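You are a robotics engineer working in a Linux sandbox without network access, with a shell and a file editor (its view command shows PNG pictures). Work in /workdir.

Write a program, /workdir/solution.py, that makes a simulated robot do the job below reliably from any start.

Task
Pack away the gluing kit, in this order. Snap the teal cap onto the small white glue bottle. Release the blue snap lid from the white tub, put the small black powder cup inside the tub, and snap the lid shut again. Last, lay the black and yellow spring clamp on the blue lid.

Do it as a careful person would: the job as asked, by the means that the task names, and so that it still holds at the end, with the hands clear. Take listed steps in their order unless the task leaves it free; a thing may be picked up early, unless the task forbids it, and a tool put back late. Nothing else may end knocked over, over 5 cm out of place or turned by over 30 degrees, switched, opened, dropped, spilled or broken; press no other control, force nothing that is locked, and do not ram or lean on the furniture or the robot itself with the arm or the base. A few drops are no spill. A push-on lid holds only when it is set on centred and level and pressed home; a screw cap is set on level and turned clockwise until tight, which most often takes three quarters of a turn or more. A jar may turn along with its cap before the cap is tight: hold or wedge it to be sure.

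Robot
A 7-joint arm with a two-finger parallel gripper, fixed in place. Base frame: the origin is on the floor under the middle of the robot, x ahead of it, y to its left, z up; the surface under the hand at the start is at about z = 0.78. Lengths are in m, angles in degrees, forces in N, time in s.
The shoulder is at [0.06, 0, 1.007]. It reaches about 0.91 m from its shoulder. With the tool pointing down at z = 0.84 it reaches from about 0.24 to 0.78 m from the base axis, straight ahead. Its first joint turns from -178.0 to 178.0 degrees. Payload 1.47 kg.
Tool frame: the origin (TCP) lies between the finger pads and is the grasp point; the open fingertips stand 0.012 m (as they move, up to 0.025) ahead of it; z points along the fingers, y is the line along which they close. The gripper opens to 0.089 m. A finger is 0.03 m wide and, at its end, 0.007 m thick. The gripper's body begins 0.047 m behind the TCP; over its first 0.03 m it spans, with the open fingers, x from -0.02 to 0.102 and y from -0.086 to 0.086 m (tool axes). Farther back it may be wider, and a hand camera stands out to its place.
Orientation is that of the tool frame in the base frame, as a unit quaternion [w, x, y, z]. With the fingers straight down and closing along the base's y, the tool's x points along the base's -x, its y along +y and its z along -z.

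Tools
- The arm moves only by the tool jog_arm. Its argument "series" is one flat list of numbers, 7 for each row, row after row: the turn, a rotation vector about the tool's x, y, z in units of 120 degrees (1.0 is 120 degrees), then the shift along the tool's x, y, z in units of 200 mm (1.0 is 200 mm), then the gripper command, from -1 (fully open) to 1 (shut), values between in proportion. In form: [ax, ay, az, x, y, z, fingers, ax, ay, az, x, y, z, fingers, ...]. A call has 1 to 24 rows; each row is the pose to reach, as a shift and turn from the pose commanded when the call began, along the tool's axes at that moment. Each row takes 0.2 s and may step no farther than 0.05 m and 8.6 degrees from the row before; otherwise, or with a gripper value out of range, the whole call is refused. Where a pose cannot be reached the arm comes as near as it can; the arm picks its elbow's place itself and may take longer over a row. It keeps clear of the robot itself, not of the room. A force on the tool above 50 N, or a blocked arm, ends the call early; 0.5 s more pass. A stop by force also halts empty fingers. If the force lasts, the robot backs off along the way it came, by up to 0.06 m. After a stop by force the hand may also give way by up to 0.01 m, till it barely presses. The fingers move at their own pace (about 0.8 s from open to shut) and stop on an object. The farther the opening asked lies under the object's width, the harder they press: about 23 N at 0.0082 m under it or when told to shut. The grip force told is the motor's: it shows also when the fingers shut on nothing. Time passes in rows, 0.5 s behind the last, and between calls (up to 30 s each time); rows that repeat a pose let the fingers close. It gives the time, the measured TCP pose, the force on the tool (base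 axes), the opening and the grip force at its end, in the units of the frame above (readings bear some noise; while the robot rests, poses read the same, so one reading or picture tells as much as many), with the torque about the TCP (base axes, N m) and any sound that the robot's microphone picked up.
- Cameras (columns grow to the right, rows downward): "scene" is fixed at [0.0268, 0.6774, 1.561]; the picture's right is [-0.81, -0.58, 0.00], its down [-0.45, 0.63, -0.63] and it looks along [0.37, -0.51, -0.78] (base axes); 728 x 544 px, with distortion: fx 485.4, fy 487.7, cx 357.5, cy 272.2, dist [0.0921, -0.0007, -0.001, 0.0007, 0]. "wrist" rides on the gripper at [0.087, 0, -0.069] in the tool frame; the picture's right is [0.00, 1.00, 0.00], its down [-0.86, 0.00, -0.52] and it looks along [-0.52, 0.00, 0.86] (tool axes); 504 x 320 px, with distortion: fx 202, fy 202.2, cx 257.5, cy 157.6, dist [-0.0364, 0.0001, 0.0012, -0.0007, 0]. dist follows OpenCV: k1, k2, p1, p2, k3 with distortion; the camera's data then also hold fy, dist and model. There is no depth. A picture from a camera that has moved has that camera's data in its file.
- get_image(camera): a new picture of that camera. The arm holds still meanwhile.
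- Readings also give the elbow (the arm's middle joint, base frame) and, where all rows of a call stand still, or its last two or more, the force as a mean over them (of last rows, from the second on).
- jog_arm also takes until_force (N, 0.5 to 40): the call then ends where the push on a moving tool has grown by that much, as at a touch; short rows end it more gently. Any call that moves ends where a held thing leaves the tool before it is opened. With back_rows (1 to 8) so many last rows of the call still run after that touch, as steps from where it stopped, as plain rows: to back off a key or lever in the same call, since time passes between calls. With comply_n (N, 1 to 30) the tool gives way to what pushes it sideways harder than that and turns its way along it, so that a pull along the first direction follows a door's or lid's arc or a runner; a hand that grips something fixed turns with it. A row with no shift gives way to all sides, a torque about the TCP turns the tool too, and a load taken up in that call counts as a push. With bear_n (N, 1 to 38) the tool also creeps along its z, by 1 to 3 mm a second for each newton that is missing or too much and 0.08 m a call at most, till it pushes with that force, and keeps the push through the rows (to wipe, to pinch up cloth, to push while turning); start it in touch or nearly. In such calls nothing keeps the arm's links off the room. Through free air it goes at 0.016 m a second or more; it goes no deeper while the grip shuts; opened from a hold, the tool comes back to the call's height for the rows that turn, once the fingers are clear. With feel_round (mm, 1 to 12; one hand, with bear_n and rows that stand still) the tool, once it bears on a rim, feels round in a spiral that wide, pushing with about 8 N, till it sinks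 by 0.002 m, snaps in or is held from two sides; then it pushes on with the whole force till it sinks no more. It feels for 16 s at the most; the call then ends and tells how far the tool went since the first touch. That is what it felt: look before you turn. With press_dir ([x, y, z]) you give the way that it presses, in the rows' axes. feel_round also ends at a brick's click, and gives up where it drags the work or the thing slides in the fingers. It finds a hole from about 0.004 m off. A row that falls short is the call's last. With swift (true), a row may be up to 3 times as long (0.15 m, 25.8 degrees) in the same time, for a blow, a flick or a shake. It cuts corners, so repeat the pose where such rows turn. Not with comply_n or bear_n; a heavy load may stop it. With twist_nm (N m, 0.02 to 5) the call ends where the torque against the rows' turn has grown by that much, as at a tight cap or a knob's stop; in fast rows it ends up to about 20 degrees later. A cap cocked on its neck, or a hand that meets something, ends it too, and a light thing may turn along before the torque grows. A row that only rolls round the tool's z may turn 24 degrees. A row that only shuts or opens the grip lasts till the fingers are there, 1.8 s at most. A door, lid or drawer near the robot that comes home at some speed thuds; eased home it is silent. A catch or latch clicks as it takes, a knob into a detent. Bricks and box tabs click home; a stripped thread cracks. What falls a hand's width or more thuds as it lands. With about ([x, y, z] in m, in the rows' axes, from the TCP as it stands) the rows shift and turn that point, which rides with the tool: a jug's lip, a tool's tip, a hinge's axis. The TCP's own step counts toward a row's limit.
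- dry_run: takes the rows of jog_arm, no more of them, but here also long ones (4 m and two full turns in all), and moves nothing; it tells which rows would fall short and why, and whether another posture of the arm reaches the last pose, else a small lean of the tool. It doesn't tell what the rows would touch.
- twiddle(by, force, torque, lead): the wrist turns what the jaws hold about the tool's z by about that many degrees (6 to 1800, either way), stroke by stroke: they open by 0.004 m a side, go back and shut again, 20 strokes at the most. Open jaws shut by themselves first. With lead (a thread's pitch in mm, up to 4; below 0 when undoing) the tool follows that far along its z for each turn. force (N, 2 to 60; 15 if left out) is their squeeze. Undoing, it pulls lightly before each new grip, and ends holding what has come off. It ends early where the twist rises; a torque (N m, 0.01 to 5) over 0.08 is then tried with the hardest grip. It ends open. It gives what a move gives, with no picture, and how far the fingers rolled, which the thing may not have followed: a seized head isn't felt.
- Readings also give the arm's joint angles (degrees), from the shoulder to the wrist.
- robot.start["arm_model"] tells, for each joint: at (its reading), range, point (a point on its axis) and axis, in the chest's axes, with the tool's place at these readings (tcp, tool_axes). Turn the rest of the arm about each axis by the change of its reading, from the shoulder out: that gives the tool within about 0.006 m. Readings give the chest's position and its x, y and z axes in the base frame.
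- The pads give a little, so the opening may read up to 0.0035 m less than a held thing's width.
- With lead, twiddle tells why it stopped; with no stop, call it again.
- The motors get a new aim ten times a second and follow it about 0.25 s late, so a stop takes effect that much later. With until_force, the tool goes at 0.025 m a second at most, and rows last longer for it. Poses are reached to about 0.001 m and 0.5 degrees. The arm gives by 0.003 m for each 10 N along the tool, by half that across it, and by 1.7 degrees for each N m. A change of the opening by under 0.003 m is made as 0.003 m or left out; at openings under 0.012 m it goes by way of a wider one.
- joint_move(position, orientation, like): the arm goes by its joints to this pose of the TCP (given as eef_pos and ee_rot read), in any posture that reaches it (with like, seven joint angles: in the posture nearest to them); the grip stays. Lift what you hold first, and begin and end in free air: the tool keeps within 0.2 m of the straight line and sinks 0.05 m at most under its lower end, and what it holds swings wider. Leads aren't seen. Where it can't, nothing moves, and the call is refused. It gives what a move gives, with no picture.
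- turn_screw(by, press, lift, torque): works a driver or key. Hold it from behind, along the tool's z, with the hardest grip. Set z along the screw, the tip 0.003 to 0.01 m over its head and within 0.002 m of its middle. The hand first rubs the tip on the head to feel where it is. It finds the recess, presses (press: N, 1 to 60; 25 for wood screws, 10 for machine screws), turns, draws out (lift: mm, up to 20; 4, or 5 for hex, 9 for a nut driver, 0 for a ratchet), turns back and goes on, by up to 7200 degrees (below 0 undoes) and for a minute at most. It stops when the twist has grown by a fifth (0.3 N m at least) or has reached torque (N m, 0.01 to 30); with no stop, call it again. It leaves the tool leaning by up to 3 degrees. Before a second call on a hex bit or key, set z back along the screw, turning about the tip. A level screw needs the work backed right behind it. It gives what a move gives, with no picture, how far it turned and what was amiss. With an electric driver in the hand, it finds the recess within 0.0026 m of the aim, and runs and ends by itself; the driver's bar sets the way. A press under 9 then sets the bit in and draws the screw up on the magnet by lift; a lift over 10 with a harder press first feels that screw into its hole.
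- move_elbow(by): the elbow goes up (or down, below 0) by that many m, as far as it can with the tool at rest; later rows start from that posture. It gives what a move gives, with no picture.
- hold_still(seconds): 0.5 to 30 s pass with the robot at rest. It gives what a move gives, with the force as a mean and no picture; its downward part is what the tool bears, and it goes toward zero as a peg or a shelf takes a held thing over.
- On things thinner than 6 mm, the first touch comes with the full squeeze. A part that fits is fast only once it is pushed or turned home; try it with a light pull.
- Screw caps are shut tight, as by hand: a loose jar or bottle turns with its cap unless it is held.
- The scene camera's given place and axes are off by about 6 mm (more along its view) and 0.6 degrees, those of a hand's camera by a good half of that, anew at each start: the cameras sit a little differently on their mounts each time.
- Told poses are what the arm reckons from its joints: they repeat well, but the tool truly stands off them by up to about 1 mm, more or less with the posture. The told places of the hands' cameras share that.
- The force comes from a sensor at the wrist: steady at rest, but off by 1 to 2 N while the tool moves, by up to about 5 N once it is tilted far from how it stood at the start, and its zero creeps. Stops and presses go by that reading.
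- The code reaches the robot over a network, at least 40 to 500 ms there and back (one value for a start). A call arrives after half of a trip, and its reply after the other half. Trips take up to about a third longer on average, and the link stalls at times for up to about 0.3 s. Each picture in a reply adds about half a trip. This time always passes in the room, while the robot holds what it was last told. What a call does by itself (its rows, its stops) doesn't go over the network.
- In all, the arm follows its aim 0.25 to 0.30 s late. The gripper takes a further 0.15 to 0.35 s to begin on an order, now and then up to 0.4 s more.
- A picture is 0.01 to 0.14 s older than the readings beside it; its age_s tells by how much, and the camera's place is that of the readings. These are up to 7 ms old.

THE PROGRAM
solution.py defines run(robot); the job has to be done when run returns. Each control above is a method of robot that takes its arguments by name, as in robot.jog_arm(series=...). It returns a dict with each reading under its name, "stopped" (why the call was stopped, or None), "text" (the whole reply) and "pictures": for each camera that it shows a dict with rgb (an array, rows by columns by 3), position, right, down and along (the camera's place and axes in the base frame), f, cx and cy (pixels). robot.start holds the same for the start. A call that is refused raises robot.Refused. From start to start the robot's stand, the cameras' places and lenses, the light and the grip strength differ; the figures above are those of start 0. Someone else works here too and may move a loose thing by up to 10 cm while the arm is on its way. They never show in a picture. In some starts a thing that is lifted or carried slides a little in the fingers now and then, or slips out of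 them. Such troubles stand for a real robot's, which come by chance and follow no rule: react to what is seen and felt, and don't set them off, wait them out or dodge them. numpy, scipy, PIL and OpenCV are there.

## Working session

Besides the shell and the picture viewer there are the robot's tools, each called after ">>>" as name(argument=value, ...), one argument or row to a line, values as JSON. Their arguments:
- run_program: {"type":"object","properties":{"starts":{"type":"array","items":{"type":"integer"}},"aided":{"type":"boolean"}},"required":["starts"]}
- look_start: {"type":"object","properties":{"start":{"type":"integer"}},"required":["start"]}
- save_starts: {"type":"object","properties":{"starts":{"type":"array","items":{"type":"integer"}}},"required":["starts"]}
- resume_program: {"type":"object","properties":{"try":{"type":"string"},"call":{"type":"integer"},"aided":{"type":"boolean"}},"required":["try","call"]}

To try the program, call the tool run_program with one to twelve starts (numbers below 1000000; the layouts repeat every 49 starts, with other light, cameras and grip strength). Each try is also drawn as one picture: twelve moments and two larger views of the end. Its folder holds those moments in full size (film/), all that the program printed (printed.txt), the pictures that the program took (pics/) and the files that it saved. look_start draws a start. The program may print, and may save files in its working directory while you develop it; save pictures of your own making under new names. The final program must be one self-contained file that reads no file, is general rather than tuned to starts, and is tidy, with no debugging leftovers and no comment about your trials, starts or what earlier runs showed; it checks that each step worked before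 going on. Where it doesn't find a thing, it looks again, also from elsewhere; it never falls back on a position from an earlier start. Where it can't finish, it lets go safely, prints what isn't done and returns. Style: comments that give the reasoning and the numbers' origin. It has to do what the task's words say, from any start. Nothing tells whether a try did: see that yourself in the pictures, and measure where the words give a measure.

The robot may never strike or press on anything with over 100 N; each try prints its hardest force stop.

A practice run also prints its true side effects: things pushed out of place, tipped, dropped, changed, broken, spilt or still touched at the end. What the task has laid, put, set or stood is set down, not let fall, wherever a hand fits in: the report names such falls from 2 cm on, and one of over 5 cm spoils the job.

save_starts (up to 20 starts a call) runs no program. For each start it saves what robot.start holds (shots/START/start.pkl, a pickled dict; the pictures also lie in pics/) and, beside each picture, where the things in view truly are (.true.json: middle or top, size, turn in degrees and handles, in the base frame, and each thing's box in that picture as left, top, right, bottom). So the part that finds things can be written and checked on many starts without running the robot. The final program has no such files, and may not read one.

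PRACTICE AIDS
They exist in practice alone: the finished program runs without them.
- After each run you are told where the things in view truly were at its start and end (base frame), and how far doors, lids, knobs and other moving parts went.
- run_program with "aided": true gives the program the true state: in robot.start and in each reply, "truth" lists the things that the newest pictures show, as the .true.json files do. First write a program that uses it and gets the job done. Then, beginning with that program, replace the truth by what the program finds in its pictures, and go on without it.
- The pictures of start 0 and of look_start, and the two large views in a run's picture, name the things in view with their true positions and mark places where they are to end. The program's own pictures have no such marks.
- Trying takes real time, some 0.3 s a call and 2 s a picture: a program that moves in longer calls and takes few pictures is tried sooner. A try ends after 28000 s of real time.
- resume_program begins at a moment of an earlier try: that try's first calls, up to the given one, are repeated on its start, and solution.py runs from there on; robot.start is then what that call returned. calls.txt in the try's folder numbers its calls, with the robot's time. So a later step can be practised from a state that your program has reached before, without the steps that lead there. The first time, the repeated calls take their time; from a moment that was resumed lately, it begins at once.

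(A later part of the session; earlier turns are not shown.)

```bash
cd /workdir && sed -n 1,300p src/c_job.py
```

```text
# ----------------------------------------------------------------------------------- the job

# How a thing is held: the opening that the fingers come and go with, the opening that holds it,
# and the TCP's height above the table while it is carried, which just clears where it goes to.
# The lid is 1 mm wider than the hand opens, so it is held by a chord, and gently, lest it shoot
# out. The cup has to go into a narrow tub, so the fingers spread against its inside.
Hold = namedtuple("Hold", "loose firm carry")
HOLDS = {CAP: Hold(0.04, 0, 0.135), LID: Hold(WIDE, 0.083, 0.11), CUP: Hold(0.022, 0.036, 0.128), CLAMP: Hold(0.075, 0, 0.125)}

SHUT_TIP = 0.0242       # how far the shut fingertips stand below the TCP
LOOK_HEIGHT = 0.16      # the TCP above the table for a close look
ROOMY = 0.02            # more room than this around the hand is of no further use
TRIES = 10


class Job:
    """A stance is the hand's (place, yaw, pitch)."""

    def __init__(self, robot):
        self.robot, self.arm = robot, Arm(robot)
        self.mount = np.zeros(6)
        self.table = ROUGH_TABLE
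        self.middle = azimuth(self.arm.p)       # of the work, seen from the shoulder
        self.poses = {}                         # where each thing was last seen or put
        self.views = {}                         # the close views in which it was last measured
        self.lost = []                          # things that have to be searched for anew
        self.marks = np.zeros((0, 3))           # points on the edges of all other things
        self.held = None
        self.seat = None                        # the held thing's pose in the tool frame
        self.home = None                        # the stance in which it was picked up
        self.way_out = None                     # while the hand is at a thing: (opening, place) to leave with
        self.tries = 0                          # failed tries of the present step
        self.regrips = 0                        # failed grips on the lid

    def raised(self, thing):
        """Whether a thing rests on another rather than on the table."""
        return self.poses[thing][2] > self.table + 0.05

    # Looking

    def look(self):
        arm = self.arm
        view = View(self.robot.get_image(camera="wrist")["pictures"]["wrist"], self.mount)
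        for block in hand_blocks(arm.width):    # until it is calibrated, the camera may be 12 pixels off
            view.hide(arm.p + block @ arm.axes.T, 2 if self.mount.any() else 12)
        if self.held:
            self.check_grip(view)
        return view

    def check_grip(self, view):
        """Make sure that the thing is still held, follow it if it slides, and mask it out."""
        arm, thing = self.arm, self.held
        if thing is not CUP and not arm.pinching():
            raise Slip(f"the {thing.name} is no longer in the fingers")
        pose = reframed(self.seat, arm.axes, arm.p)
        slides = [STILL] + [way * far for way in (heading(arm.yaw), -UP) for far in (0.004, 0.008)]
        fits = [refine([view], thing, pose + [*slide, 0, 0, 0], (0.003, 0.003, 0.002, 0.04, 0.04, 0)) for slide in slides]
        score, fit = max(((scores([view], thing, fit)[0], fit) for fit in fits), key=lambda fit: fit[0])
        if thing is CUP and score < 0.2:                        # an empty hand scores under 0.1
            raise Setback("the powder cup is not to be seen on the fingers")
        if score > scores([view], thing, pose)[0] + 0.2:        # a slide of 4 mm costs about 0.4
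            pose, self.seat = fit, arm.in_hand(fit)
        for part in thing.body:
            view.hide(posed(part, pose), 4)

    def survey(self, middle):
        """Seven overlapping views straight down, along an arc around the shoulder."""
        views = []
        for i, turn in enumerate(range(39, -40, -13)):
            p = at(SHOULDER, self.table + 0.3) + heading(middle + turn) * (0.44, 0.5)[i % 2]
            if not views:
                self.unwind(p)
                self.arm.opening = 0                    # shut fingers hide the least
            self.arm.move(p, middle + turn + 180, -31)
            views.append(self.look())
        return views

    def spot(self, views, thing, near, radius):
        """Search some views for a thing and note its pose; tells whether it is there."""
        score, pose = search(views, thing, at(near, self.table), radius)
        if score < thing.least:
            return False
        if thing is LID and TUB in self.poses and pose[2] < self.table + 0.03 and apart(pose, self.poses[TUB]) < 0.06:
            return False        # in bluish light the open tub can pass for a lid that lies where it stands
        self.poses[thing] = pose
        return True

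    def find(self, views=None):
        """Search for the lost things around the middle of the work, then to both sides of it."""
        for turn in (0, 70, -70):
            if self.lost:
                views = views if views and not turn else self.survey(self.middle + turn)
                near = at(SHOULDER, 0) + heading(self.middle + turn) * 0.47
                self.lost = [thing for thing in self.lost if not self.spot(views, thing, near, 0.5)]
        if self.lost:
            raise Setback(f"the {self.lost[0].name} is nowhere to be seen")

    def locate(self, thing):
        """Measure a thing's pose in two close views. If it isn't near where it was (others move
        things by up to 0.1 m), look from higher up and from other sides."""
        height, ahead, aside = (0.135, 0, 0.08) if self.held else (LOOK_HEIGHT, 0.04, 0.04)     # to see past what is held
        for rise, turn in ((0, 0), (0.1, 0), (0.1, 110), (0.1, -110), (0, 60)):
            for _ in range(3):
                last = at(self.poses[thing], self.table)
                yaw = azimuth(last) + 180 + turn
                views = self.views[thing] = []
                for side in sorted((-aside, aside), key=lambda side: side * heading(yaw + 90) @ (last - self.arm.p)):
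                    self.travel(last + UP * (height + rise) + heading(yaw) * ahead + heading(yaw + 90) * side, yaw, 0)
                    views.append(self.look())
                if not self.spot(views, thing, last, 0.13 + rise):
                    break
                if apart(self.poses[thing], last) < 0.025 and not rise:
                    return
                rise = 0
        self.lost.append(thing)
        raise Setback(f"the {thing.name} is not where it was")

    def cup_in_tub(self):
        """The tub's floor is dark either way, but the black cup also hides the lower part of the
        far wall. Against the top of that wall it reads about 0.15 with the cup and 0.7 without."""
        def brightness(view, z):
            tub = self.poses[TUB][:3]
            far = bearing(tub - view.camera()[1])
            arc = np.array([tub + heading(far + turn) * 0.038 + UP * z for turn in range(-40, 41, 5)])
            return np.median(sample(view.rgb, view.project(arc)))

        self.locate(TUB)
        return np.mean([brightness(view, 0.026) / brightness(view, 0.06) for view in self.views[TUB]]) < 0.38

    def clamp_on_lid(self):
        self.locate(CLAMP)
        return self.raised(CLAMP) and apart(self.poses[CLAMP], self.poses[LID]) < 0.015

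    # Getting about

    def standing_marks(self):
        return self.marks[self.marks[:, 2] > self.table + 0.012]        # lower ones are flat things and shadows

    def obstacles(self, *but):
        """All that stands on the table, filled in down to it."""
        tops = [posed(thing.cloud, pose) for thing, pose in self.poses.items() if thing not in (self.held, *but)]
        tops = np.vstack([self.standing_marks(), *tops])
        return cKDTree(np.vstack([tops - UP * drop for drop in np.arange(0, 0.15, 0.015)]))

    def room(self, obstacles, stances):
        """The least gap that the hand and what it holds leave to the obstacles."""
        balls = hand_balls(self.arm.opening)
        if self.held:
            balls = np.vstack([balls, np.pad(posed(self.held.cloud, self.seat), ((0, 0), (0, 1)))])
        centres = np.array([p + balls[:, :3] @ attitude(yaw, pitch).T for p, yaw, pitch in stances])
        return min(ROOMY, (obstacles.query(centres, distance_upper_bound=0.1)[0] - balls[:, 3]).min())

    def travel(self, p, yaw, pitch):
        """Go up as far as the things on the way call for, across, and down under guard."""
        arm, obstacles = self.arm, self.obstacles()
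        course, z = arm.course(p, yaw, pitch, 0.015), max(arm.p[2], p[2])
        while z < self.table + 0.3 and self.room(obstacles, [(at(row, z), *row[3:5]) for row in course]) < 0.012:
            z += 0.01
        step = 0.025 if self.held else 0.04
        arm.rise(z, step=step)
        arm.move(drawn_in(at(p, z)), yaw, pitch, step)
        if z > p[2] + 0.002:
            arm.slide(p, yaw, pitch, force=6, step=0.01)

    def unwind(self, p):
        """Take the plain posture high over a place. The joints' way may sag by 50 mm."""
        self.arm.rise(self.table + 0.32)
        self.arm.swing(at(p, self.table + 0.32), azimuth(p) + 180)

    def any_yaw(self, pose):
        """Facing the robot if there is room, else turned from there. The lid's rim sits well in
        the pads every sixteenth of a turn and badly in between, so the yaws keep to such steps,
        and all shift when the lid has sat badly."""
        yaws = np.arange(0, 360, 22.5) + (0, 11, 5, 17)[self.regrips % 4]
        return sorted(yaws, key=lambda yaw: heading(yaw) @ heading(azimuth(pose)))[:12]

    def uphill_yaws(self, pose):
        """A tilted thing is taken from its low side, with both fingers at one height."""
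        return self.any_yaw(pose) if tilt_of(pose) < 6 else [uphill(pose) + turn for turn in (0, -8, 8)]

    def flat_yaws(self, pose):
        """A flat hand has to lie across the line from the shoulder: in line with it, the offset
        link of the wrist hangs down to the table."""
        first = -1 if self.tries % 2 else 1
        return [azimuth(pose) + 180 + side * turn for side in (first, -first) for turn in (70, 80, 60, 90, 100, 110)]

    def approach(self, thing, way, yaws=None, ignore=()):
        """Bring the hand to its work on a thing. way(pose, yaw) gives the stances to go through;
        from the first of them the thing is looked at once more. yaws(pose) gives the yaws that
        will do, the best first; the roomiest in reach is taken. What a held thing is brought to
        has been measured before it was picked up, which will do unless there was a setback."""
        arm = self.arm
        for again in range(3):
            if again or self.tries or not self.held:
                self.locate(thing)
            pose, obstacles = self.poses[thing], self.obstacles(thing, *ignore)
            choices = sorted((yaws or self.any_yaw)(pose), key=lambda yaw: -self.room(obstacles, way(pose, yaw)))
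            yaw = next((yaw for yaw in choices if arm.reaches(*way(pose, yaw)[-1])), None)
            if yaw is None:
                raise Setback(f"the {thing.name} is out of reach")
            self.travel(*way(pose, yaw)[0])
            view = self.look()
            pose = refine([*self.views[thing], view], thing, pose, thing.slack, reaches=(3, 2))
            if view.confirms(thing, pose):
                break
        else:
            raise Setback(f"the {thing.name} doesn't stay put")
        self.poses[thing] = pose
        hover, *stances = way(pose, yaw)
        arm.move(*hover, within=0.001)
        self.way_out = arm.opening, hover[0]
        for stance in stances:
            arm.slide(*stance)

    def touch(self, z, tolerance, what):
        """Feel straight down for something that has to be met with the TCP at this height."""
        if not self.arm.feel(at(self.arm.p, z - tolerance), step=0.002) or self.arm.p[2] > z + tolerance:
            raise Setback(what + " is not at the height it should be")

    def leave(self):
        """Let go, and take the hand back the way it came and up."""
        arm = self.arm
        opening, place = self.way_out
        if self.held:
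            self.poses[self.held] = reframed(self.seat, arm.axes, arm.p)
            opening = HOLDS[self.held].loose
            place = arm.p - heading(arm.yaw) * (0.014 if self.held is LID else 0)   # off the chord
        self.held, self.way_out = None, (opening, place)
        if opening != arm.opening:
            arm.grip(opening)
        if apart(place, arm.p) > 0.004:
            with suppress(Setback):         # as far as it goes
                arm.move(at(place, arm.p[2]), step=0.007)
        arm.rise(self.table + LOOK_HEIGHT, step=0.02)
        self.way_out = None

    # Handling

    def grasp(self, thing, way, yaws=None, ignore=()):
        arm = self.arm
        arm.opening = HOLDS[thing].loose
        self.approach(thing, way, yaws, ignore)
        arm.grip(HOLDS[thing].firm)

    def lift(self, thing):
        arm = self.arm
        if thing is not CUP and not arm.pinching():
            raise Setback(f"the fingers got no hold of the {thing.name}")
        self.held, self.seat, self.home = thing, arm.in_hand(self.poses[thing]), (arm.p, arm.yaw, arm.pitch)
        self.way_out = None
        arm.rise(self.table + HOLDS[thing].carry, step=0.015)
        self.look()

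    def level_pitch(self):
        """The pitch at which the held thing is upright."""
        axis = axes_of(self.seat)[:, 2]
        return np.degrees(np.arctan2(-axis[0], -axis[2]))

    def laying(self, place, level, yaw, lean=0):
        """The stance that holds the held thing over a place, its underside at a level above the
        table, upright or leaning toward the camera."""
        pitch = self.level_pitch() + lean
        return at(place, self.table + level) - attitude(yaw, pitch) @ self.seat[:3], yaw, pitch

    def set_down(self, level, tolerance):
        """Lower the held thing, and let go only if it comes to rest at that level."""
        self.touch(self.laying(self.arm.p, level, self.arm.yaw)[0][2], tolerance, "the " + self.held.name)
        self.leave()

    def set_on(self, base, level, hover, tolerance, ignore=()):
        def way(pose, yaw):
            return [self.laying(pose, level + rise, yaw) for rise in (hover, tolerance + 0.004)]

        self.approach(base, way, self.flat_yaws if self.level_pitch() < -45 else None, ignore)
        self.set_down(level, tolerance)

    def point_at(self, thing, height, ignore=()):
        """Bring the shut fingertips over a thing's middle, to a height above the table."""
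        self.arm.opening = 0
        self.approach(thing, lambda pose, yaw: [(at(pose, self.table + height + SHUT_TIP), yaw, 0)], ignore=ignore)

    def tap(self, thing, top, tolerance, ignore=()):
        self.point_at(thing, top + tolerance + 0.012, ignore)
        self.touch(self.table + top + SHUT_TIP, tolerance, "the top of the " + thing.name)

    def press_home(self, thing, top, base):
        self.tap(thing, top, 0.003, [base])
        self.arm.press()
        self.leave()
        if self.arm.sound != "snap":
            raise Setback(f"the {thing.name} didn't snap on")

    def release_lid(self):
        """Clasp the tub from the side just under the lid's rim, then raise the back of the hand:
        the fingers hold the tub down while their upper edges lever the rim up until it pops."""
        arm = self.arm

        def way(pose, yaw):
```

```bash
cd /workdir && sed -n 300,600p src/c_job.py
```

```text
        def way(pose, yaw):
            corner = at(pose, self.table + 0.0555) - heading(yaw) * 0.004     # of the fingertips
            p = corner - attitude(yaw, -78) @ [0.015, 0, 0.0145]
            return [(p + heading(yaw) * back, yaw, -78) for back in (0.075, 0)]

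        arm.opening = WIDE
        self.approach(LID, way, self.flat_yaws, ignore=[TUB])
        arm.grip(0)
        if arm.width < 0.07:                # the tub is 80 mm wide there
            raise Setback("the fingers missed the tub")
        arm.lever(0, 6)
        for stroke in range(9):
            if arm.sound != "pop":
                arm.lever(2, max(6, 2 + 2 * stroke))
        if arm.sound != "pop":
            raise Setback("the lid didn't pop")
        arm.lever(8, 6)                     # so that the far side comes free, too
        self.leave()

    def pick_up_lid(self):
        """Come down beside the lid's middle, where it is narrower than the open hand, and push
        on until it is wedged in the jaws. At best its middle is then 23 mm from the TCP, and it
        can slide by 9 mm and still be held; where it only goes in to 26 mm, it tends to pop out."""
        def way(pose, yaw):
            z = max(pose[2] + 0.012, self.table + 0.0145)
            return [(at(pose, z + rise) - heading(yaw) * back, yaw, 0) for rise, back in ((0.04, 0.04), (0, 0.04), (0, 0.023))]

        self.grasp(LID, way, self.uphill_yaws, ignore=[TUB, CUP] if self.raised(LID) else [])
        self.poses[LID] = refine([self.look()], LID, self.poses[LID], (0.004, 0.004, 0, 0, 0, 0), reaches=(8, 4, 2))
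        if not self.arm.pinching() or apart(self.poses[LID], self.arm.p) > 0.0255 + 0.0004 * self.tries:
            self.regrips += 1
            raise Setback("the lid doesn't sit deep enough in the jaws")
        self.lift(LID)

    def parking_stance(self, lean):
        """For the nearest free patch of table that the hand can come at from all sides. A table is
        convex, so a place between the things that stand on it is sure to be on it. A lid that
        leans gets its low edge 15 mm over the table, where that edge will be once it lies."""
        others = np.vstack([posed(thing.cloud, pose) for thing, pose in self.poses.items() if thing is not LID])
        hull = cv2.convexHull(np.float32(np.vstack([others, self.standing_marks()])[:, :2]))
        taken, obstacles = cKDTree(np.vstack([others, self.marks])[:, :2]), self.obstacles()
        back, level = LID_RADIUS * (1 - np.cos(np.radians(lean))), LID_RADIUS * abs(np.sin(np.radians(lean))) + 0.015
        choices = []
        for radius in (0.125, 0.15, 0.18, 0.21):
            for turn in range(0, 360, 15):
                place = self.poses[TUB][:3] + heading(turn) * radius
                gap = min(taken.query(place[:2])[0] - LID_RADIUS, cv2.pointPolygonTest(hull, tuple(place[:2]), True),
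                          0.65 - apart(place, SHOULDER))
                for yaw in self.flat_yaws(place) if self.level_pitch() + lean < -45 else self.any_yaw(place)[:5]:
                    stance = self.laying(place - heading(yaw) * back, level, yaw, lean)
                    choices.append((min(gap, self.room(obstacles, [stance])), stance))
        for gap, (p, yaw, pitch) in sorted(choices, key=lambda choice: -choice[0]):
            if gap > 0 and all(self.arm.reaches(p + heading(yaw) * ahead, yaw, pitch) for ahead in {0, 3 * back}):
                return p, yaw, pitch
        raise Setback("there is no room to put the lid down")

    def park_lid(self):
        self.travel(*self.parking_stance(0))
        self.way_out = self.arm.opening, self.arm.p
        self.set_down(0, 0.007)

    def pick_up_leaning_lid(self):
        """From above, until the fingertips are 8 mm short of its middle, as in the usual grip."""
        def way(pose, yaw):
            tilt = np.radians(tilt_of(pose))
            slope = heading(uphill(pose)) * np.cos(tilt) + UP * np.sin(tilt)
            p = posed([0, 0, 0.005], pose) + slope * (0.008 + 0.005 / np.tan(tilt)) + UP * tip_length(WIDE)
            return [(p + slope * back + UP * rise, yaw, 0) for rise, back in ((0.03, 0.02), (0, 0.02), (0, 0))]

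        self.grasp(LID, way, self.uphill_yaws, ignore=[TUB])
        self.lift(LID)

    def tip_lid_over(self, pitch):
        """Stand the held lid on its edge and draw the hand along. The edge stays where it is, so the
        lid turns between the pads until it is sure to sink onto the side that the hand goes to."""
        arm = self.arm
        self.travel(arm.p, azimuth(arm.p) + 180, 0)     # the wrist goes flat only from its plain posture
        self.travel(*self.parking_stance(pitch - self.level_pitch()))
        self.way_out = arm.opening, arm.p
        self.touch(arm.p[2] - 0.015, 0.012, "the edge of the lid")
        ahead = heading(arm.yaw)
        self.poses[LID] = upright(at(arm.p + ahead * 0.03, self.table))
        self.held, self.way_out = None, (WIDE, arm.p + ahead * 0.07)
        with suppress(Slip):
            arm.bear_down([(STILL, ahead * 0.002 * row) for row in range(20)], 5)
        self.leave()

    def right_lid(self):
        """A lid that fell may lean on something or lie on its back. See to it that it lies on the
        tub, or flat on the table with its top up. On its back it is hollow, which a touch tells."""
        self.locate(LID)
        if self.raised(LID):
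            return
        if tilt_of(self.poses[LID]) > 30:
            self.pick_up_leaning_lid()
            self.tip_lid_over(0)
        elif tilt_of(self.poses[LID]) > 6:
            self.pick_up_lid()
            self.park_lid()
        for _ in range(3):
            self.point_at(LID, 0.025)
            top_up = self.arm.feel(at(self.arm.p, self.table + 0.006 + SHUT_TIP), step=0.002)
            self.leave()
            if top_up:
                return
            self.pick_up_lid()
            self.tip_lid_over(-80)
        raise Setback("the lid lies on its back")

    # The steps. Each can be begun anew from wherever a setback has left things.

    def find_kit(self):
        """Find the lid, feel the table's height on it, calibrate the camera on its rim, and
        then find the other things and whatever else is in the way."""
        arm = self.arm
        self.mount[:], self.table, self.poses = 0, ROUGH_TABLE, {}
        scene = View(self.robot.get_image(camera="scene")["pictures"]["scene"], np.zeros(6))
        if not self.tries and self.spot([scene], LID, at(SHOULDER, 0) + heading(self.middle) * 0.4, 0.6):
            self.middle = azimuth(self.poses[LID])
        views = self.survey(self.middle)
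        self.lost = [LID]
        self.find(views)
        if abs(azimuth(self.poses[LID]) - self.middle) > 20:
            self.middle = azimuth(self.poses[LID])
            views = self.survey(self.middle)
        self.marks = relief(views, self.table)

        self.tap(LID, LID_TOP, 0.02)
        self.table = arm.p[2] - SHUT_TIP - LID_TOP
        self.leave()
        lid, close = upright(at(self.poses[LID], self.table + LID_SEAT)), []
        for turn, height, side in ((60, 0.13, 0.03), (140, 0.18, 0.03), (220, 0.13, -0.03), (300, 0.18, -0.03)):
            yaw = azimuth(lid) + turn
            self.travel(at(lid, self.table + height) + heading(yaw) * 0.045 + heading(yaw + 90) * side, yaw, 0)
            close.append(self.look())
        # The mount is off by some 4 mm and 0.35 degrees. The far views join in once it is roughly known.
        slack = (0.01, 0.01, 0, 0, 0, 0), (0.004, 0.004, 0.004, 0.006, 0.006, 0.006)
        lid = refine(close, LID, lid, *slack, reaches=(16, 8, 4))
        lid = refine(close + views, LID, lid, *slack)
        if min(view.likeness(LID, lid, STILL[None])[0, 0] for view in close) < 0.3:
            raise Setback("the views of the lid don't agree")

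        self.poses = {LID: lid, TUB: upright(at(lid, self.table))}
        self.lost = [CAP, BOTTLE, CUP, CLAMP]
        self.find(views)
        marks = relief(views, self.table)
        kit = cKDTree(np.vstack([posed(thing.cloud, pose)[:, :2] for thing, pose in self.poses.items()]))
        self.marks = marks[kit.query(marks[:, :2])[0] > 0.015]

    def cap_bottle(self):
        """Take the cap by its upper half; if it lies, across its middle with the top toward the
        camera, so that raising the camera stands it up."""
        def way(pose, yaw):
            p = at(posed([0, 0, 0.018], pose), pose[2] + (0.038 if tilt_of(pose) < 60 else 0.02))
            return [(p + UP * rise, yaw, 0) for rise in (0.037, 0)]

        def yaws(pose):
            return self.any_yaw(pose) if tilt_of(pose) < 60 else [uphill(pose)]

        if self.arm.sound != "snap":
            self.locate(BOTTLE)
            self.grasp(CAP, way, yaws, ignore=[BOTTLE] if self.raised(CAP) else [])
            self.lift(CAP)
            self.set_on(BOTTLE, CAP_SEAT, hover=0.027, tolerance=0.004)
            self.press_home(CAP, CAP_TOP, BOTTLE)

    def open_tub(self):
        if self.tries:
            self.right_lid()
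            if not self.raised(LID):
                return
        if self.arm.sound != "pop":
            self.release_lid()
        self.pick_up_lid()
        self.poses[TUB] = upright(at(self.poses[LID], self.table))
        self.park_lid()

    def stow_cup(self):
        def way(pose, yaw):     # the fingertips go 11 mm into the cup and stay above the powder
            return [(at(pose, self.table + z), yaw, 0) for z in (0.09, 0.0445)]

        if self.cup_in_tub() and self.tries:
            return
        self.grasp(CUP, way)
        self.lift(CUP)
        self.set_on(TUB, TUB_FLOOR, hover=0.072, tolerance=0.004)
        if not self.cup_in_tub():
            raise Setback("the powder cup is not in the tub")

    def shut_tub(self):
        """The lid has only 1 mm of play over the rim. So its near edge is dipped 3 mm behind the
        rim and pushed forward, which draws the light tub into line. The push goes on while the far
        edge comes down, so that all of the play is on that side."""
        def way(pose, yaw):
            return [self.laying(pose[:3] + heading(yaw) * ahead, level, yaw, lean) for ahead, level, lean in
                    ((-0.004, 0.085, 8), (-0.004, 0.0725, 8), (0.001, 0.0725, 8), (0.005, 0.0665, 0))]

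        if self.arm.sound != "snap":
            if self.tries:
                self.right_lid()
            self.pick_up_lid()
            self.approach(TUB, way, ignore=[CUP])
            self.set_down(LID_SEAT + LID_LOOSE, 0.003)
            self.press_home(LID, LID_TOP + LID_LOOSE, TUB)

    def lay_clamp(self):
        """Take the clamp across its arms, 20 mm ahead of its middle, where they are parallel."""
        def way(pose, yaw):
            return [(posed([0.02, 0, z], pose), yaw, 0) for z in (0.075, 0.026)]

        def yaws(pose):
            along = bearing(axes_of(pose)[:, 0])
            return sorted((along, along + 180), key=lambda yaw: heading(yaw) @ heading(azimuth(pose)))

        if self.tries and self.clamp_on_lid():
            return
        self.grasp(CLAMP, way, yaws, ignore=[LID, TUB, CUP] if self.raised(CLAMP) else [])
        self.lift(CLAMP)
        self.set_on(LID, LID_TOP, hover=0.02, tolerance=0.01, ignore=[TUB, CUP])
        if not self.clamp_on_lid():
            raise Setback("the spring clamp doesn't lie on the lid")

    def withdraw(self):
        self.arm.opening = WIDE
        self.arm.rise(self.table + 0.25, pitch=0)

    # Setbacks

    def clear_hand(self):
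        """Put what is still held back where it came from, and get away from the things."""
        arm = self.arm
        if self.held:
            p, yaw, pitch = self.home
            arm.rise(self.table + HOLDS[self.held].carry, step=0.015)
            self.travel(p + UP * 0.025, yaw, pitch)
            arm.feel(p - UP * 0.008)
            self.way_out = arm.opening, p
        if self.way_out:
            self.leave()

    def attempt(self, step):
        """Try a step until it works; tells whether it did."""
        for self.tries in range(TRIES):
            try:
                self.clear_hand()
                if self.tries % 3 == 2:         # the posture may be at fault
                    self.unwind(at(SHOULDER, 0) + heading(azimuth(self.arm.p)) * 0.45)
                if step not in (self.find_kit, self.withdraw):
                    self.find()
                step()
                return True
            except (Setback, self.robot.Refused) as setback:
                print("Setback:", setback)
                if isinstance(setback, Slip) and self.held:
                    self.poses[self.held] = upright(at(reframed(self.seat, self.arm.axes, self.arm.p), self.table))
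                    self.held, self.way_out = None, (self.arm.opening, self.arm.p)
        return False


def run(robot):
    job = Job(robot)
    steps = [(job.find_kit, "find the kit"),
             (job.cap_bottle, "snap the cap onto the bottle"),
             (job.open_tub, "release the lid and take it off"),
             (job.stow_cup, "put the powder cup into the tub"),
             (job.shut_tub, "snap the lid shut"),
             (job.lay_clamp, "lay the clamp on the lid")]
    while steps and job.attempt(steps[0][0]):
        steps.pop(0)
    job.attempt(job.withdraw)
    print("Not done: " + "; ".join(what for _, what in steps) if steps else "The gluing kit is packed away.")
```

```bash
cd /workdir && cat src/z_dev.py; cat /tmp/exp_lid.py; cat build.sh sum.sh; cat /tmp/exp.py; ls runs | tail -15
```

```text
# ===== development wrapper (not part of the final program) =====
import json, time as _time, sys as _sys
_log = open('log.txt', 'w', buffering=1)
_print = print; _calls = open('calls.log', 'w', buffering=1)
_NAMES = {CAP: ('glue cap', .014), BOTTLE: ('instant glue bottle', .043), CUP: ('small powder cup', .016), TUB: ('soda tub', .035), LID: ('tub lid', .005), CLAMP: ('spring clamp', .012)}
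_T, _V, _S = {}, [], dict(t=0, n=0, job=None)
def print(*a):
    _print(*a, file=_log); _print(*a)
def _note(*a): _print('%6.1f #%d' % (_S['t'], _S['n']), *a, file=_log)
def _true(thing):
    n, h = _NAMES[thing]
    if n not in _T: return None
    t = _T[n]; p = np.array(t['centre']) - UP * h
    if thing is CLAMP: p = p - heading(t['yaw'] + 90) * .022
    return p
def _err(thing, pose):
    p = _true(thing)
    if p is None or pose is None: return ''
    return 'err %s tilt %s' % (np.round((pose[:3] - p) * 1e3, 1), _T[_NAMES[thing][0]]['tilt'])
class _Robot:
    def __init__(s, r): s.r = r; s.start = r.start; s.Refused = r.Refused; s.see(r.start)
    def see(s, r):
        _S['t'] = r.get('time_s', _S['t'])
        for t in r.get('truth') or []:
            if 'yaw' in t and 'size' in t: _T[t['name']] = {k: t[k] for k in ('centre', 'yaw', 'tilt')}
    def __getattr__(s, name):
        def call(**k):
            _S['n'] += 1
            r = getattr(s.r, name)(**k); s.see(r)
            _print('#%d %.1f' % (_S['n'], _S['t']), name, len(k.get('series', [])) // 7, {a: b for a, b in k.items() if a in ('until_force', 'bear_n')}, r.get('eef_pos'), 'F', r.get('wrist_force'), 'w', r.get('grip_width'), (r.get('stopped') or '')[:60], file=_calls)
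            h = [x for x in r['text'].split('\n') if x.startswith('heard') or 'left the tool' in x]
            if h: _note('SOUND', h, r.get('stopped'))
            if name == 'dry_run' and 'fall short' in r['text']: _note('dry', r['text'][:200].replace('\n', ' '))
            if name == 'get_image':
                p = r['pictures'][k['camera']]; a = _S['job'].arm; nm = 'v%03d' % len(_V)
                cv2.imwrite(nm + '.png', p['rgb'][..., ::-1])
                _V.append(dict(name=nm, tag=k['camera'], cam={k: np.array(v).tolist() for k, v in p.items() if k != 'rgb'}, p=a.p.tolist(), R=a.axes.tolist(), width=a.width, yaw=a.yaw, pitch=a.pitch, T=dict(_T), mount=_S['job'].mount.tolist(), held=_S['job'].held and _S['job'].held.name))
                json.dump(_V, open('views.json', 'w'))
            return r
        return call
_search = search
def search(views, thing, near, radius):
    t = _time.process_time(); s, p = _search(views, thing, near, radius)
    _note('  search', thing.name, 'v%d' % (len(_V) - 1), 'score %.2f' % s, None if p is None else np.round(p, 3), _err(thing, p), '%.1fs' % (_time.process_time() - t))
    return s, p
def _wrap(cls, name, after):
    f = getattr(cls, name)
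    def g(self, *a, **k):
        try: r = f(self, *a, **k)
        except Exception as e:
            _note('  !', name, repr(e)[:150], _hand(_S['job']) if _S['job'] else ''); raise
        m = after(self, a, r)
        if m is not None: _note(name, m)
        return r
    setattr(cls, name, g)
def _hand(j): a = j.arm; return 'p %s yaw %.0f(%.0f) pitch %.1f w %.4f f %.0f' % (np.round(a.p - UP * j.table, 4), a.yaw, a.yaw - azimuth(a.p), a.pitch, a.width, a.squeeze)
_wrap(Job, 'approach', lambda j, a, r: '%s %s | %s' % (a[0].name, _err(a[0], j.poses[a[0]]), _hand(j)))
_wrap(Job, 'touch', lambda j, a, r: '%s off %.1f mm' % (a[2], (j.arm.p[2] - a[0]) * 1e3))
_wrap(Job, 'check_grip', lambda j, a, r: '%s seat %s pitch %.1f %s' % (j.held.name, np.round(j.seat[:3] * 1e3, 1), j.level_pitch(), _err(j.held, reframed(j.seat, j.arm.axes, j.arm.p))))
_wrap(Job, 'find_kit', lambda j, a, r: 'table %.4f mount %s %s marks %d' % (j.table, np.round(j.mount[:3] * 1e3, 1), np.round(np.degrees(j.mount[3:]), 2), len(j.marks)))
_wrap(Job, 'parking_stance', lambda j, a, r: str(r))
_wrap(Job, 'cup_in_tub', lambda j, a, r: str(r))
_wrap(Job, 'leave', lambda j, a, r: ' '.join('%s %s t%s' % (n[-3:], t['centre'], t['tilt']) for n, t in _T.items() if n in [x[0] for x in _NAMES.values()]))
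def _peek(s, a, r):
    if not _T or len(a[0]) < 19: return None
    s.robot.get_image(camera='wrist'); return '%s F %s lid %s' % (_hand(_S['job']), s.force, _T['tub lid'])
_wrap(Arm, 'bear_down', _peek)
_wrap(Arm, 'feel', lambda s, a, r: '%s at %.4f' % (r, s.p[2] - _S['job'].table - SHUT_TIP) if _sys._getframe(2).f_code.co_name == 'right_lid' else None)
_wrap(Arm, 'grip', lambda s, a, r: '%s -> w %.4f f %.1f' % (a[0], s.width, s.squeeze))
_refine = refine
def refine(views, thing, pose, slack, *a, **k):
    p = _refine(views, thing, pose, slack, *a, **k)
    if thing is LID and tuple(slack) == (0.004, 0.004, 0, 0, 0, 0):
        j = _S['job']; t = _true(LID)
        _note('  depth %.1f' % (apart(p, j.arm.p) * 1e3), '' if t is None else 'true %.1f rel %.1f' % (apart(t, j.arm.p) * 1e3, (j.arm.yaw - _T['tub lid']['yaw'] + 11.25) % 22.5 - 11.25))
    return p
_like = View.likeness
def _likeness(self, thing, pose, shifts):
    r = _like(self, thing, pose, shifts)
    if _sys._getframe(1).f_code.co_name == 'confirms': f = r[0] / (r[2] + .15); _note('  confirm', thing.name, 'edged %.2f seen %.2f rel %.2f' % (r[0, 0] / max(r[2, 0], 1e-6), r[2, 0], f[0] / max(f.max(), 1e-6)), _err(thing, pose))
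    return r
View.likeness = _likeness
_init = Job.__init__
def _new(self, robot): _S['job'] = self; _init(self, robot)
Job.__init__ = _new
_run = run
def run(robot):
    _run(_Robot(robot)); _note('END cpu %.0f' % _time.process_time(), 'pictures', len(_V))

import os
_rng = np.random.default_rng(int.from_bytes(os.urandom(4), 'little'))
_D = dict(when=_rng.choice(['open_tub', 'shut_tub']), done=False)
_travel = Job.travel
def _dropping(self, p, yaw, pitch):
    a = self.arm
    if self.held is LID and not _D['done'] and _S.get('step') == _D['when']:
        _D['done'] = True
        off = _rng.uniform(.025, .085)
        rows = a.course(at(p, a.p[2]), yaw, pitch, .003)
        row = min(rows, key=lambda r: abs(apart(r[:3] + attitude(*r[3:5]) @ self.seat[:3], self.poses[TUB]) - off))
        a.move(row[:3], *row[3:5], step=.025)
        for k in range(6):
            a.grip(0)
            if not a.pinching(): break
            a.grip(WIDE)
            try: a.jog([(STILL, -heading(a.yaw) * .05)] * 2 + [(STILL, STILL)] * 2, swift=True)
            except Setback: break
        a.grip(0.083); self.robot.hold_still(seconds=1); self.robot.get_image(camera='scene')
        print('DROP in %s off %.0f ->' % (_D['when'], off * 1e3), _T['tub lid'])
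        raise Slip('test drop')
    return _travel(self, p, yaw, pitch)
Job.travel = _dropping
def run(robot):
    job = Job(_Robot(robot))
    for step in (job.find_kit, job.open_tub, job.stow_cup, job.shut_tub, job.withdraw):
        _S['step'] = step.__name__
        if not job.attempt(step): print('Not done', step.__name__); break
    job.robot.get_image(camera='scene'); print('END', job.arm.sound, _T['tub lid'], _T['soda tub'])
#!/bin/bash
cd /workdir; cat src/a_arm.py src/b_see.py src/c_job.py "$@" > solution.py; python -c "import ast;ast.parse(open('solution.py').read())"; wc -l solution.py
#!/bin/bash
# short summary of the logs of a run number
for d in /workdir/runs/$1_*; do echo "== $(basename $d) $(tail -1 $d/log.txt)"; grep -E "^Setback|Not done|Traceback|left the tool|^The gl" $d/log.txt | cut -c1-130 | uniq -c; done
def run(robot):
    r, job, a = restore(robot, 'pop')
    job.poses[LID] = upright(at(job.poses[LID], job.table)); job.tries = 1
    try: job.right_lid()
    except Setback as e: print('SETBACK', e)
    r.get_image(camera='scene'); print(_T['tub lid'])
055_start31
056_start31
057_start31
058_start40
058_start41
058_start42
058_start43
058_start44
058_start45
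058_start46
058_start47
058_start48
058_start49
058_start50
058_start51
```

```bash
cd /workdir && ./sum.sh 058; sed -n 1,200p runs/058_start45/log.txt | cut -c1-220 | grep -n "" | sed -n '20,110p'
```

```text
== 058_start40 END snap {'centre': [0.421, 0.205, 0.848], 'yaw': 21.0, 'tilt': 0} {'centre': [0.421, 0.205, 0.815], 'yaw': -31.0, 'tilt': 0}
      1  152.0 #78 SOUND ['stopped in row 1: the held thing left the tool; the commanded pose is now the measured one'] stopped in row 1: 
      1 Setback: the lid doesn't sit deep enough in the jaws
      1 Setback: test drop
      1  252.9 #147 SOUND ['stopped in row 4: the held thing left the tool; the commanded pose is now the measured one'] stopped in row 4:
      1 Setback: the held thing slipped out of the fingers
      1  288.9 #171 SOUND ['stopped in row 5: the held thing left the tool; the commanded pose is now the measured one'] stopped in row 5:
      1 Setback: the held thing slipped out of the fingers
      2 Setback: the lid doesn't sit deep enough in the jaws
== 058_start41 END snap {'centre': [0.434, 0.214, 0.848], 'yaw': -57.0, 'tilt': 0} {'centre': [0.434, 0.214, 0.815], 'yaw': -54.0, 'tilt': 0}
      1 Setback: test drop
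      1 Setback: the lid doesn't sit deep enough in the jaws
== 058_start42 END snap {'centre': [0.433, 0.225, 0.848], 'yaw': -10.0, 'tilt': 0} {'centre': [0.433, 0.225, 0.815], 'yaw': -46.0, 'tilt': 0}
      1 Setback: test drop
      1  228.1 #126 SOUND ['stopped in row 16: the held thing left the tool; the commanded pose is now the measured one'] stopped in row 1
      1 Setback: the lid doesn't sit deep enough in the jaws
== 058_start43 END snap {'centre': [0.422, 0.229, 0.848], 'yaw': 22.0, 'tilt': 0} {'centre': [0.422, 0.229, 0.815], 'yaw': -23.0, 'tilt': 0}
      1 Setback: test drop
      4 Setback: the edge of the lid is not at the height it should be
== 058_start44 END snap {'centre': [0.433, 0.225, 0.848], 'yaw': -162.0, 'tilt': 0} {'centre': [0.433, 0.225, 0.815], 'yaw': -45.0, 'tilt': 0}
      1 Setback: test drop
== 058_start45 END snap {'centre': [0.438, 0.23, 0.848], 'yaw': 119.0, 'tilt': 0} {'centre': [0.438, 0.23, 0.815], 'yaw': -63.0, 'tilt': 0}
      1 Setback: test drop
      1  225.1 #135 SOUND ['stopped in row 6: the held thing left the tool; the commanded pose is now the measured one'] stopped in row 6:
      1 Setback: the held thing slipped out of the fingers
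      1 Setback: the blue lid is not where it was
      1 Setback: it found no way there; nothing moved
      1  406.7 #243 SOUND ['heard: thud', 'stopped: the held thing left the tool; the commanded pose is now the measured one'] the held th
      2 Setback: the lid doesn't sit deep enough in the jaws
== 058_start46 END snap {'centre': [0.433, 0.227, 0.848], 'yaw': -26.0, 'tilt': 0} {'centre': [0.433, 0.227, 0.815], 'yaw': -45.0, 'tilt': 0}
      1 Setback: test drop
== 058_start47 END pop {'centre': [0.378, 0.295, 0.785], 'yaw': 98.0, 'tilt': 0} {'centre': [0.438, 0.226, 0.815], 'yaw': -45.0, 'tilt': 0}
      9 Setback: the hand met something on its way
      1 Setback: test drop
      1 Not done shut_tub
== 058_start48 END snap {'centre': [0.445, 0.234, 0.848], 'yaw': -61.0, 'tilt': 0} {'centre': [0.445, 0.234, 0.815], 'yaw': -66.0, 'tilt': 0}
      1 Setback: test drop
      1  336.7 #181 SOUND ['stopped in row 4: the held thing left the tool; the commanded pose is now the measured one'] stopped in row 4:
      1 Setback: the held thing slipped out of the fingers
      2 Setback: the edge of the lid is not at the height it should be
      1 Setback: the hand met something on its way
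      1 Setback: the edge of the lid is not at the height it should be
      2 Setback: the lid doesn't sit deep enough in the jaws
      1  902.4 #483 SOUND ['stopped in row 5: the held thing left the tool; the commanded pose is now the measured one'] stopped in row 5:
      1 Setback: the held thing slipped out of the fingers
== 058_start49 END snap {'centre': [0.467, 0.263, 0.848], 'yaw': -63.0, 'tilt': 0} {'centre': [0.467, 0.263, 0.815], 'yaw': -43.0, 'tilt': 0}
      1 Setback: test drop
== 058_start50 END snap {'centre': [0.433, 0.154, 0.848], 'yaw': 23.0, 'tilt': 0} {'centre': [0.433, 0.154, 0.815], 'yaw': -44.0, 'tilt': 0}
      1  269.6 #143 SOUND ['stopped in row 8: the held thing left the tool; the commanded pose is now the measured one'] stopped in row 8:
      1 Setback: the held thing slipped out of the fingers
      1 Setback: the hand met something on its way
      1  319.0 #172 SOUND ['stopped in row 13: the held thing left the tool; the commanded pose is now the measured one'] stopped in row 1
      1 Setback: the held thing slipped out of the fingers
      1  357.4 #195 SOUND ['stopped in row 8: the held thing left the tool; the commanded pose is now the measured one'] stopped in row 8:
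      1 Setback: the held thing slipped out of the fingers
== 058_start51 END pop {'centre': [0.481, -0.072, 1.075], 'yaw': -107.0, 'tilt': 110} {'centre': [0.402, 0.192, 0.815], 'yaw': -45.0, 'tilt': 0}
      1 Setback: test drop
      1 Setback: the lid doesn't sit deep enough in the jaws
      1 Setback: the blue lid is not where it was
      7 Setback: it found no way there; nothing moved
      1 Not done shut_tub
20: 152.6 #87   search blue lid v26 score 0.87 [ 0.439  0.228  0.844 -0.     0.015  0.   ] err [0.3 0.2 0.3] tilt 0 0.6s
21: 157.9 #91   confirm blue lid edged 0.89 seen 1.00 rel 1.00 err [0.3 0.2 0.2] tilt 0
22: 164.2 #94 approach blue lid err [ 1.3  0.2 -0.8] tilt 0 | p [0.4601 0.2371 0.0761] yaw 203(172) pitch -0.1 w 0.0888 f 0
23: 167.6 #96 grip 0.083 -> w 0.0888 f 15.7
24: 167.6 #97   depth 24.1 true 24.0 rel -0.9
25: 169.4 #99 check_grip blue lid seat [-24.1   0.1  12.5] pitch -0.6 err [ 0.5  0.5 -0.5] tilt 0
26: 169.4 #100 parking_stance (array([0.3587016 , 0.33833058, 0.80791515]), np.float64(247.5), np.float64(-0.5770215104833011))
27: 174.1 #103 grip 0 -> w 0.0888 f 26.9
28: 176.7 #105 grip 0.089 -> w 0.0888 f 0.0
29: 181.9 #108 grip 0 -> w 0.0000 f 22.8
30: 185.0 #110 grip 0.083 -> w 0.0827 f 0.1
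31:DROP in open_tub off 32 -> {'centre': [0.391, 0.26, 0.822], 'yaw': -33.0, 'tilt': 58}
32:Setback: test drop
33: 188.4 #113 leave tle [0.679, 0.099, 0.823] t0 tub [0.438, 0.228, 0.815] t0 cup [0.544, 0.333, 0.796] t0 amp [0.285, 0.495, 0.792] t2 lid [0.391, 0.26, 0.822] t58 cap [0.608, 0.029, 0.794] t0
34: 192.8 #117   search blue lid v32 score 0.79 [ 0.395  0.257  0.819 -0.574 -0.843  0.   ] err [ 4.3 -3.1  2.2] tilt 58 1.1s
35: 198.3 #121   search blue lid v34 score 0.78 [ 0.395  0.257  0.819 -0.573 -0.843  0.   ] err [ 4.2 -3.   2.5] tilt 58 1.1s
36: 206.6 #125   confirm blue lid edged 0.90 seen 1.00 rel 1.00 err [ 4.1 -3.   2.4] tilt 58
37: 212.5 #128 approach blue lid err [ 4.1 -3.   2.4] tilt 59 | p [0.3965 0.2567 0.0632] yaw 325(288) pitch 0.1 w 0.0888 f 0
38: 215.1 #130 grip 0.083 -> w 0.0884 f 15.2
39: 216.7 #132 check_grip blue lid seat [ 1.4 -0.6 24.3] pitch -58.2 err [ 3.9 -3.2  2.6] tilt 59
40: 225.1 #135 SOUND ['stopped in row 6: the held thing left the tool; the commanded pose is now the measured one'] stopped in row 6: the held thing left the tool; the commanded pose is now the measured one
41: 225.1 #135   ! feel Slip('the held thing slipped out of the fingers') p [0.3967 0.2557 0.1099] yaw 217(180) pitch 0.1 w 0.0823 f 0
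42:Setback: the held thing slipped out of the fingers
43: 226.6 #136 leave tle [0.679, 0.099, 0.823] t0 tub [0.443, 0.231, 0.815] t0 cup [0.544, 0.333, 0.796] t0 amp [0.285, 0.495, 0.792] t2 lid [0.342, 0.308, 0.785] t180 cap [0.608, 0.029, 0.794] t0
44: 240.2 #143   search blue lid v38 score 0.75 [ 0.343  0.308  0.783 -0.019 -0.019  0.   ] err [ 0.6 -0.4  2.7] tilt 180 0.7s
45: 244.2 #147   search blue lid v40 score 0.77 [ 0.342  0.308  0.782 -0.015  0.004  0.   ] err [ 0.4 -0.3  2.1] tilt 180 0.7s
46: 248.5 #151   search blue lid v42 score 0.77 [ 0.342  0.308  0.782 -0.023  0.004  0.   ] err [ 0.3 -0.3  2. ] tilt 180 0.8s
47: 258.5 #157   confirm blue lid edged 0.74 seen 0.80 rel 1.00 err [ 0.3 -0.4  1.7] tilt 180
48: 261.0 #159 approach blue lid err [ 0.3 -0.4  1.7] tilt 180 | p [0.3427 0.3076 0.0499] yaw 225(178) pitch -0.3 w 0.0000 f 17
49: 263.8 #160 feel False at 0.0058
50: 266.1 #161 leave tle [0.679, 0.099, 0.823] t0 tub [0.443, 0.231, 0.815] t0 cup [0.544, 0.333, 0.796] t0 amp [0.285, 0.495, 0.792] t2 lid [0.342, 0.308, 0.785] t180 cap [0.608, 0.029, 0.794] t0
51: 269.1 #165   search blue lid v45 score 0.78 [ 0.343  0.308  0.782 -0.015 -0.002  0.   ] err [ 0.6 -0.3  2.2] tilt 180 0.7s
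52: 277.5 #169   confirm blue lid edged 0.72 seen 1.00 rel 1.00 err [ 0.4 -0.3  1.1] tilt 180
53: 284.0 #172 approach blue lid err [0.4 0.7 1.1] tilt 180 | p [0.3423 0.3308 0.0146] yaw 270(220) pitch -0.1 w 0.0888 f 0
54: 287.1 #174 grip 0.083 -> w 0.0888 f 16.4
55: 287.1 #175   depth 22.1 true 23.0 rel -1.0
56: 289.7 #177 check_grip blue lid seat [-22.1   0.5  13.9] pitch -0.2 err [1.  1.2 1.4] tilt 180
57: 292.3 #180 parking_stance (array([0.37493485, 0.30628267, 0.86367769]), np.float64(157.50985862151248), np.float64(-80.0))
58: 302.4 #184 touch the edge of the lid off 2.6 mm
59: 307.1 #186 bear_down p [0.3406 0.3208 0.0675] yaw 157(108) pitch -80.5 w 0.0888 f 16 F [ 2.5 -3.1  2. ] lid {'centre': [0.352, 0.316, 0.823], 'yaw': 41.0, 'tilt': 63}
60: 310.0 #188 grip 0.089 -> w 0.0892 f 0.2
61: 313.8 #190 leave tle [0.679, 0.099, 0.823] t0 tub [0.443, 0.231, 0.815] t0 cup [0.544, 0.333, 0.796] t0 amp [0.285, 0.495, 0.792] t2 lid [0.319, 0.329, 0.916] t59 cap [0.608, 0.029, 0.794] t0
62: 319.4 #194   search blue lid v51 score 0.33 [ 0.218  0.117  0.8    0.321 -0.176  0.   ] err [-117.3 -127.6 -120.2] tilt 140 1.0s
63: 325.0 #199   search blue lid v53 score 0.38 [ 0.127  0.107  0.849  0.175 -0.183  0.   ] err [-148.2 -191.5 -169.8] tilt 140 1.1s
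64: 332.5 #203   search blue lid v55 score 0.49 [0.611 0.18  0.85  0.057 0.171 0.   ] err [ 193.5 -150.9 -169.8] tilt 140 1.2s
65: 344.1 #208   search blue lid v57 score 0.58 [ 0.728 -0.016  0.799  0.337  0.169  0.   ] err [  44.7 -170.3 -117.4] tilt 139 1.0s
66: 349.9 #212   search blue lid v59 score 0.39 [ 0.803 -0.201  0.812  0.746  0.242  0.   ] err [  91.7 -109.6 -104.2] tilt 140 1.1s
67: 362.0 #218   search blue lid v61 score 0.27 [ 0.806  0.325  0.799 -0.317  0.128  0.   ] err [  87.   297.4 -216.6] tilt 139 1.2s
68: 376.6 #224   search blue lid v63 score 0.33 [ 0.655 -0.201  0.818  0.736 -0.541  0.   ] err [ -72.7 -109.2  -99.5] tilt 139 1.0s
69: 376.6 #224   ! approach Setback('the blue lid is not where it was') p [ 0.7406 -0.0715  0.161 ] yaw 238(244) pitch 0.1 w 0.0876 f 27
70:Setback: the blue lid is not where it was
71: 397.6 #240   search blue lid v70 score 0.22 [ 0.346 -0.225  0.78   0.     0.     0.   ] err [-138.3 -165.  -266.8] tilt 109 5.6s
72:Setback: it found no way there; nothing moved
73: 406.7 #243 SOUND ['heard: thud', 'stopped: the held thing left the tool; the commanded pose is now the measured one'] the held thing left the tool; the commanded pose is now the measured one
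74: 421.5 #258   search blue lid v77 score 0.82 [0.087 0.441 0.781 0.009 0.016 0.   ] err [ 0.9 -0.5  0.9] tilt 180 4.3s
75: 439.0 #263   search blue lid v79 score 0.83 [ 0.086  0.441  0.782 -0.028  0.008  0.   ] err [ 0.2 -0.3  2.2] tilt 180 0.8s
76: 443.5 #267   search blue lid v81 score 0.84 [ 0.086  0.441  0.782 -0.023  0.013  0.   ] err [ 0.  -0.1  2.4] tilt 180 0.8s
77: 451.3 #271   confirm blue lid edged 0.74 seen 0.80 rel 0.95 err [ 0.1 -0.1  1.9] tilt 180
78: 452.7 #272 approach blue lid err [ 0.1 -0.1  1.9] tilt 180 | p [0.0853 0.4408 0.0497] yaw 270(183) pitch 0.4 w 0.0000 f 20
79: 455.5 #273 feel False at 0.0055
80: 457.8 #274 leave tle [0.679, 0.099, 0.823] t0 tub [0.443, 0.231, 0.815] t0 cup [0.544, 0.333, 0.796] t0 amp [0.285, 0.495, 0.792] t2 lid [0.086, 0.441, 0.785] t180 cap [0.608, 0.029, 0.794] t0
81: 460.9 #278   search blue lid v84 score 0.83 [ 0.086  0.441  0.782 -0.027  0.001  0.   ] err [ 0.1 -0.2  2.4] tilt 180 0.7s
82: 469.6 #282   confirm blue lid edged 0.76 seen 1.00 rel 1.00 err [ 0.  -0.2  1.5] tilt 180
83: 475.8 #285 approach blue lid err [0.  3.8 1.5] tilt 180 | p [0.0856 0.4633 0.0141] yaw 270(183) pitch 0.1 w 0.0888 f 0
84: 478.8 #287 grip 0.083 -> w 0.0857 f 17.7
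85: 478.8 #288   depth 27.7 true 29.7 rel 10.5
86:Setback: the lid doesn't sit deep enough in the jaws
87: 481.6 #290 grip 0.089 -> w 0.0888 f 0.0
88: 485.6 #292 leave tle [0.679, 0.099, 0.823] t0 tub [0.443, 0.231, 0.815] t0 cup [0.544, 0.333, 0.796] t0 amp [0.285, 0.495, 0.792] t2 lid [0.085, 0.434, 0.785] t180 cap [0.608, 0.029, 0.794] t0
89: 499.9 #299   search blue lid v88 score 0.84 [ 0.086  0.434  0.782 -0.024  0.004  0.   ] err [0.8 0.2 2.3] tilt 180 0.7s
90: 504.3 #303   search blue lid v90 score 0.83 [ 0.086  0.434  0.782 -0.035  0.007  0.   ] err [1.1 0.2 2.2] tilt 180 0.8s
91: 512.9 #307   confirm blue lid edged 0.78 seen 0.79 rel 1.00 err [1.  0.2 1.8] tilt 180
92: 514.3 #308 approach blue lid err [1.  0.2 1.8] tilt 180 | p [0.0856 0.4344 0.0495] yaw 259(172) pitch 0.1 w 0.0000 f 20
93: 517.1 #309 feel False at 0.0059
94: 519.5 #310 leave tle [0.679, 0.099, 0.823] t0 tub [0.443, 0.231, 0.815] t0 cup [0.544, 0.333, 0.796] t0 amp [0.285, 0.495, 0.792] t2 lid [0.085, 0.434, 0.785] t180 cap [0.608, 0.029, 0.794] t0
95: 523.4 #314   search blue lid v93 score 0.83 [ 0.086  0.435  0.783 -0.019 -0.001  0.   ] err [1.  0.6 2.9] tilt 180 0.7s
96: 531.2 #318   confirm blue lid edged 0.78 seen 1.00 rel 1.00 err [1.1 0.5 1.8] tilt 180
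97: 537.5 #321 approach blue lid err [1.1 0.5 1.8] tilt 180 | p [0.0905 0.4573 0.0147] yaw 259(172) pitch -0.1 w 0.0888 f 0
98: 540.0 #323 grip 0.083 -> w 0.0888 f 16.4
99: 540.0 #324   depth 22.7 true 23.5 rel -0.4
100: 542.6 #326 check_grip blue lid seat [-26.   -0.1  14.7] pitch 0.9 err [0.6 1.3 1.3] tilt 179
101: 544.2 #329 parking_stance (array([0.37533869, 0.30541817, 0.86782486]), np.float64(157.50985862151248), np.float64(-80.0))
102: 554.8 #333 touch the edge of the lid off 2.4 mm
103: 559.5 #335 bear_down p [0.3411 0.3201 0.071 ] yaw 157(108) pitch -80.3 w 0.0871 f 15 F [ 2.6 -2.8  2.2] lid {'centre': [0.354, 0.315, 0.823], 'yaw': 157.0, 'tilt': 63}
104: 562.4 #337 grip 0.089 -> w 0.0888 f 0.1
105: 566.2 #339 leave tle [0.679, 0.099, 0.823] t0 tub [0.443, 0.231, 0.815] t0 cup [0.544, 0.333, 0.796] t0 amp [0.285, 0.495, 0.792] t2 lid [0.331, 0.326, 0.785] t0 cap [0.608, 0.029, 0.794] t0
106: 572.0 #343   search blue lid v99 score 0.83 [ 0.332  0.326  0.78   0.001 -0.015  0.   ] err [0.7 0.3 0.4] tilt 0 0.7s
107: 579.9 #347   confirm blue lid edged 0.76 seen 0.81 rel 1.00 err [ 0.7  0.3 -0.1] tilt 0
108: 581.2 #348 approach blue lid err [ 0.7  0.3 -0.1] tilt 0 | p [0.3316 0.3269 0.0498] yaw 236(186) pitch -0.0 w 0.0000 f 19
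109: 585.1 #350 feel True at 0.0097
110: 587.4 #351 leave tle [0.679, 0.099, 0.823] t0 tub [0.443, 0.231, 0.815] t0 cup [0.544, 0.333, 0.796] t0 amp [0.285, 0.495, 0.792] t2 lid [0.331, 0.326, 0.785] t0 cap [0.608, 0.029, 0.794] t0
```

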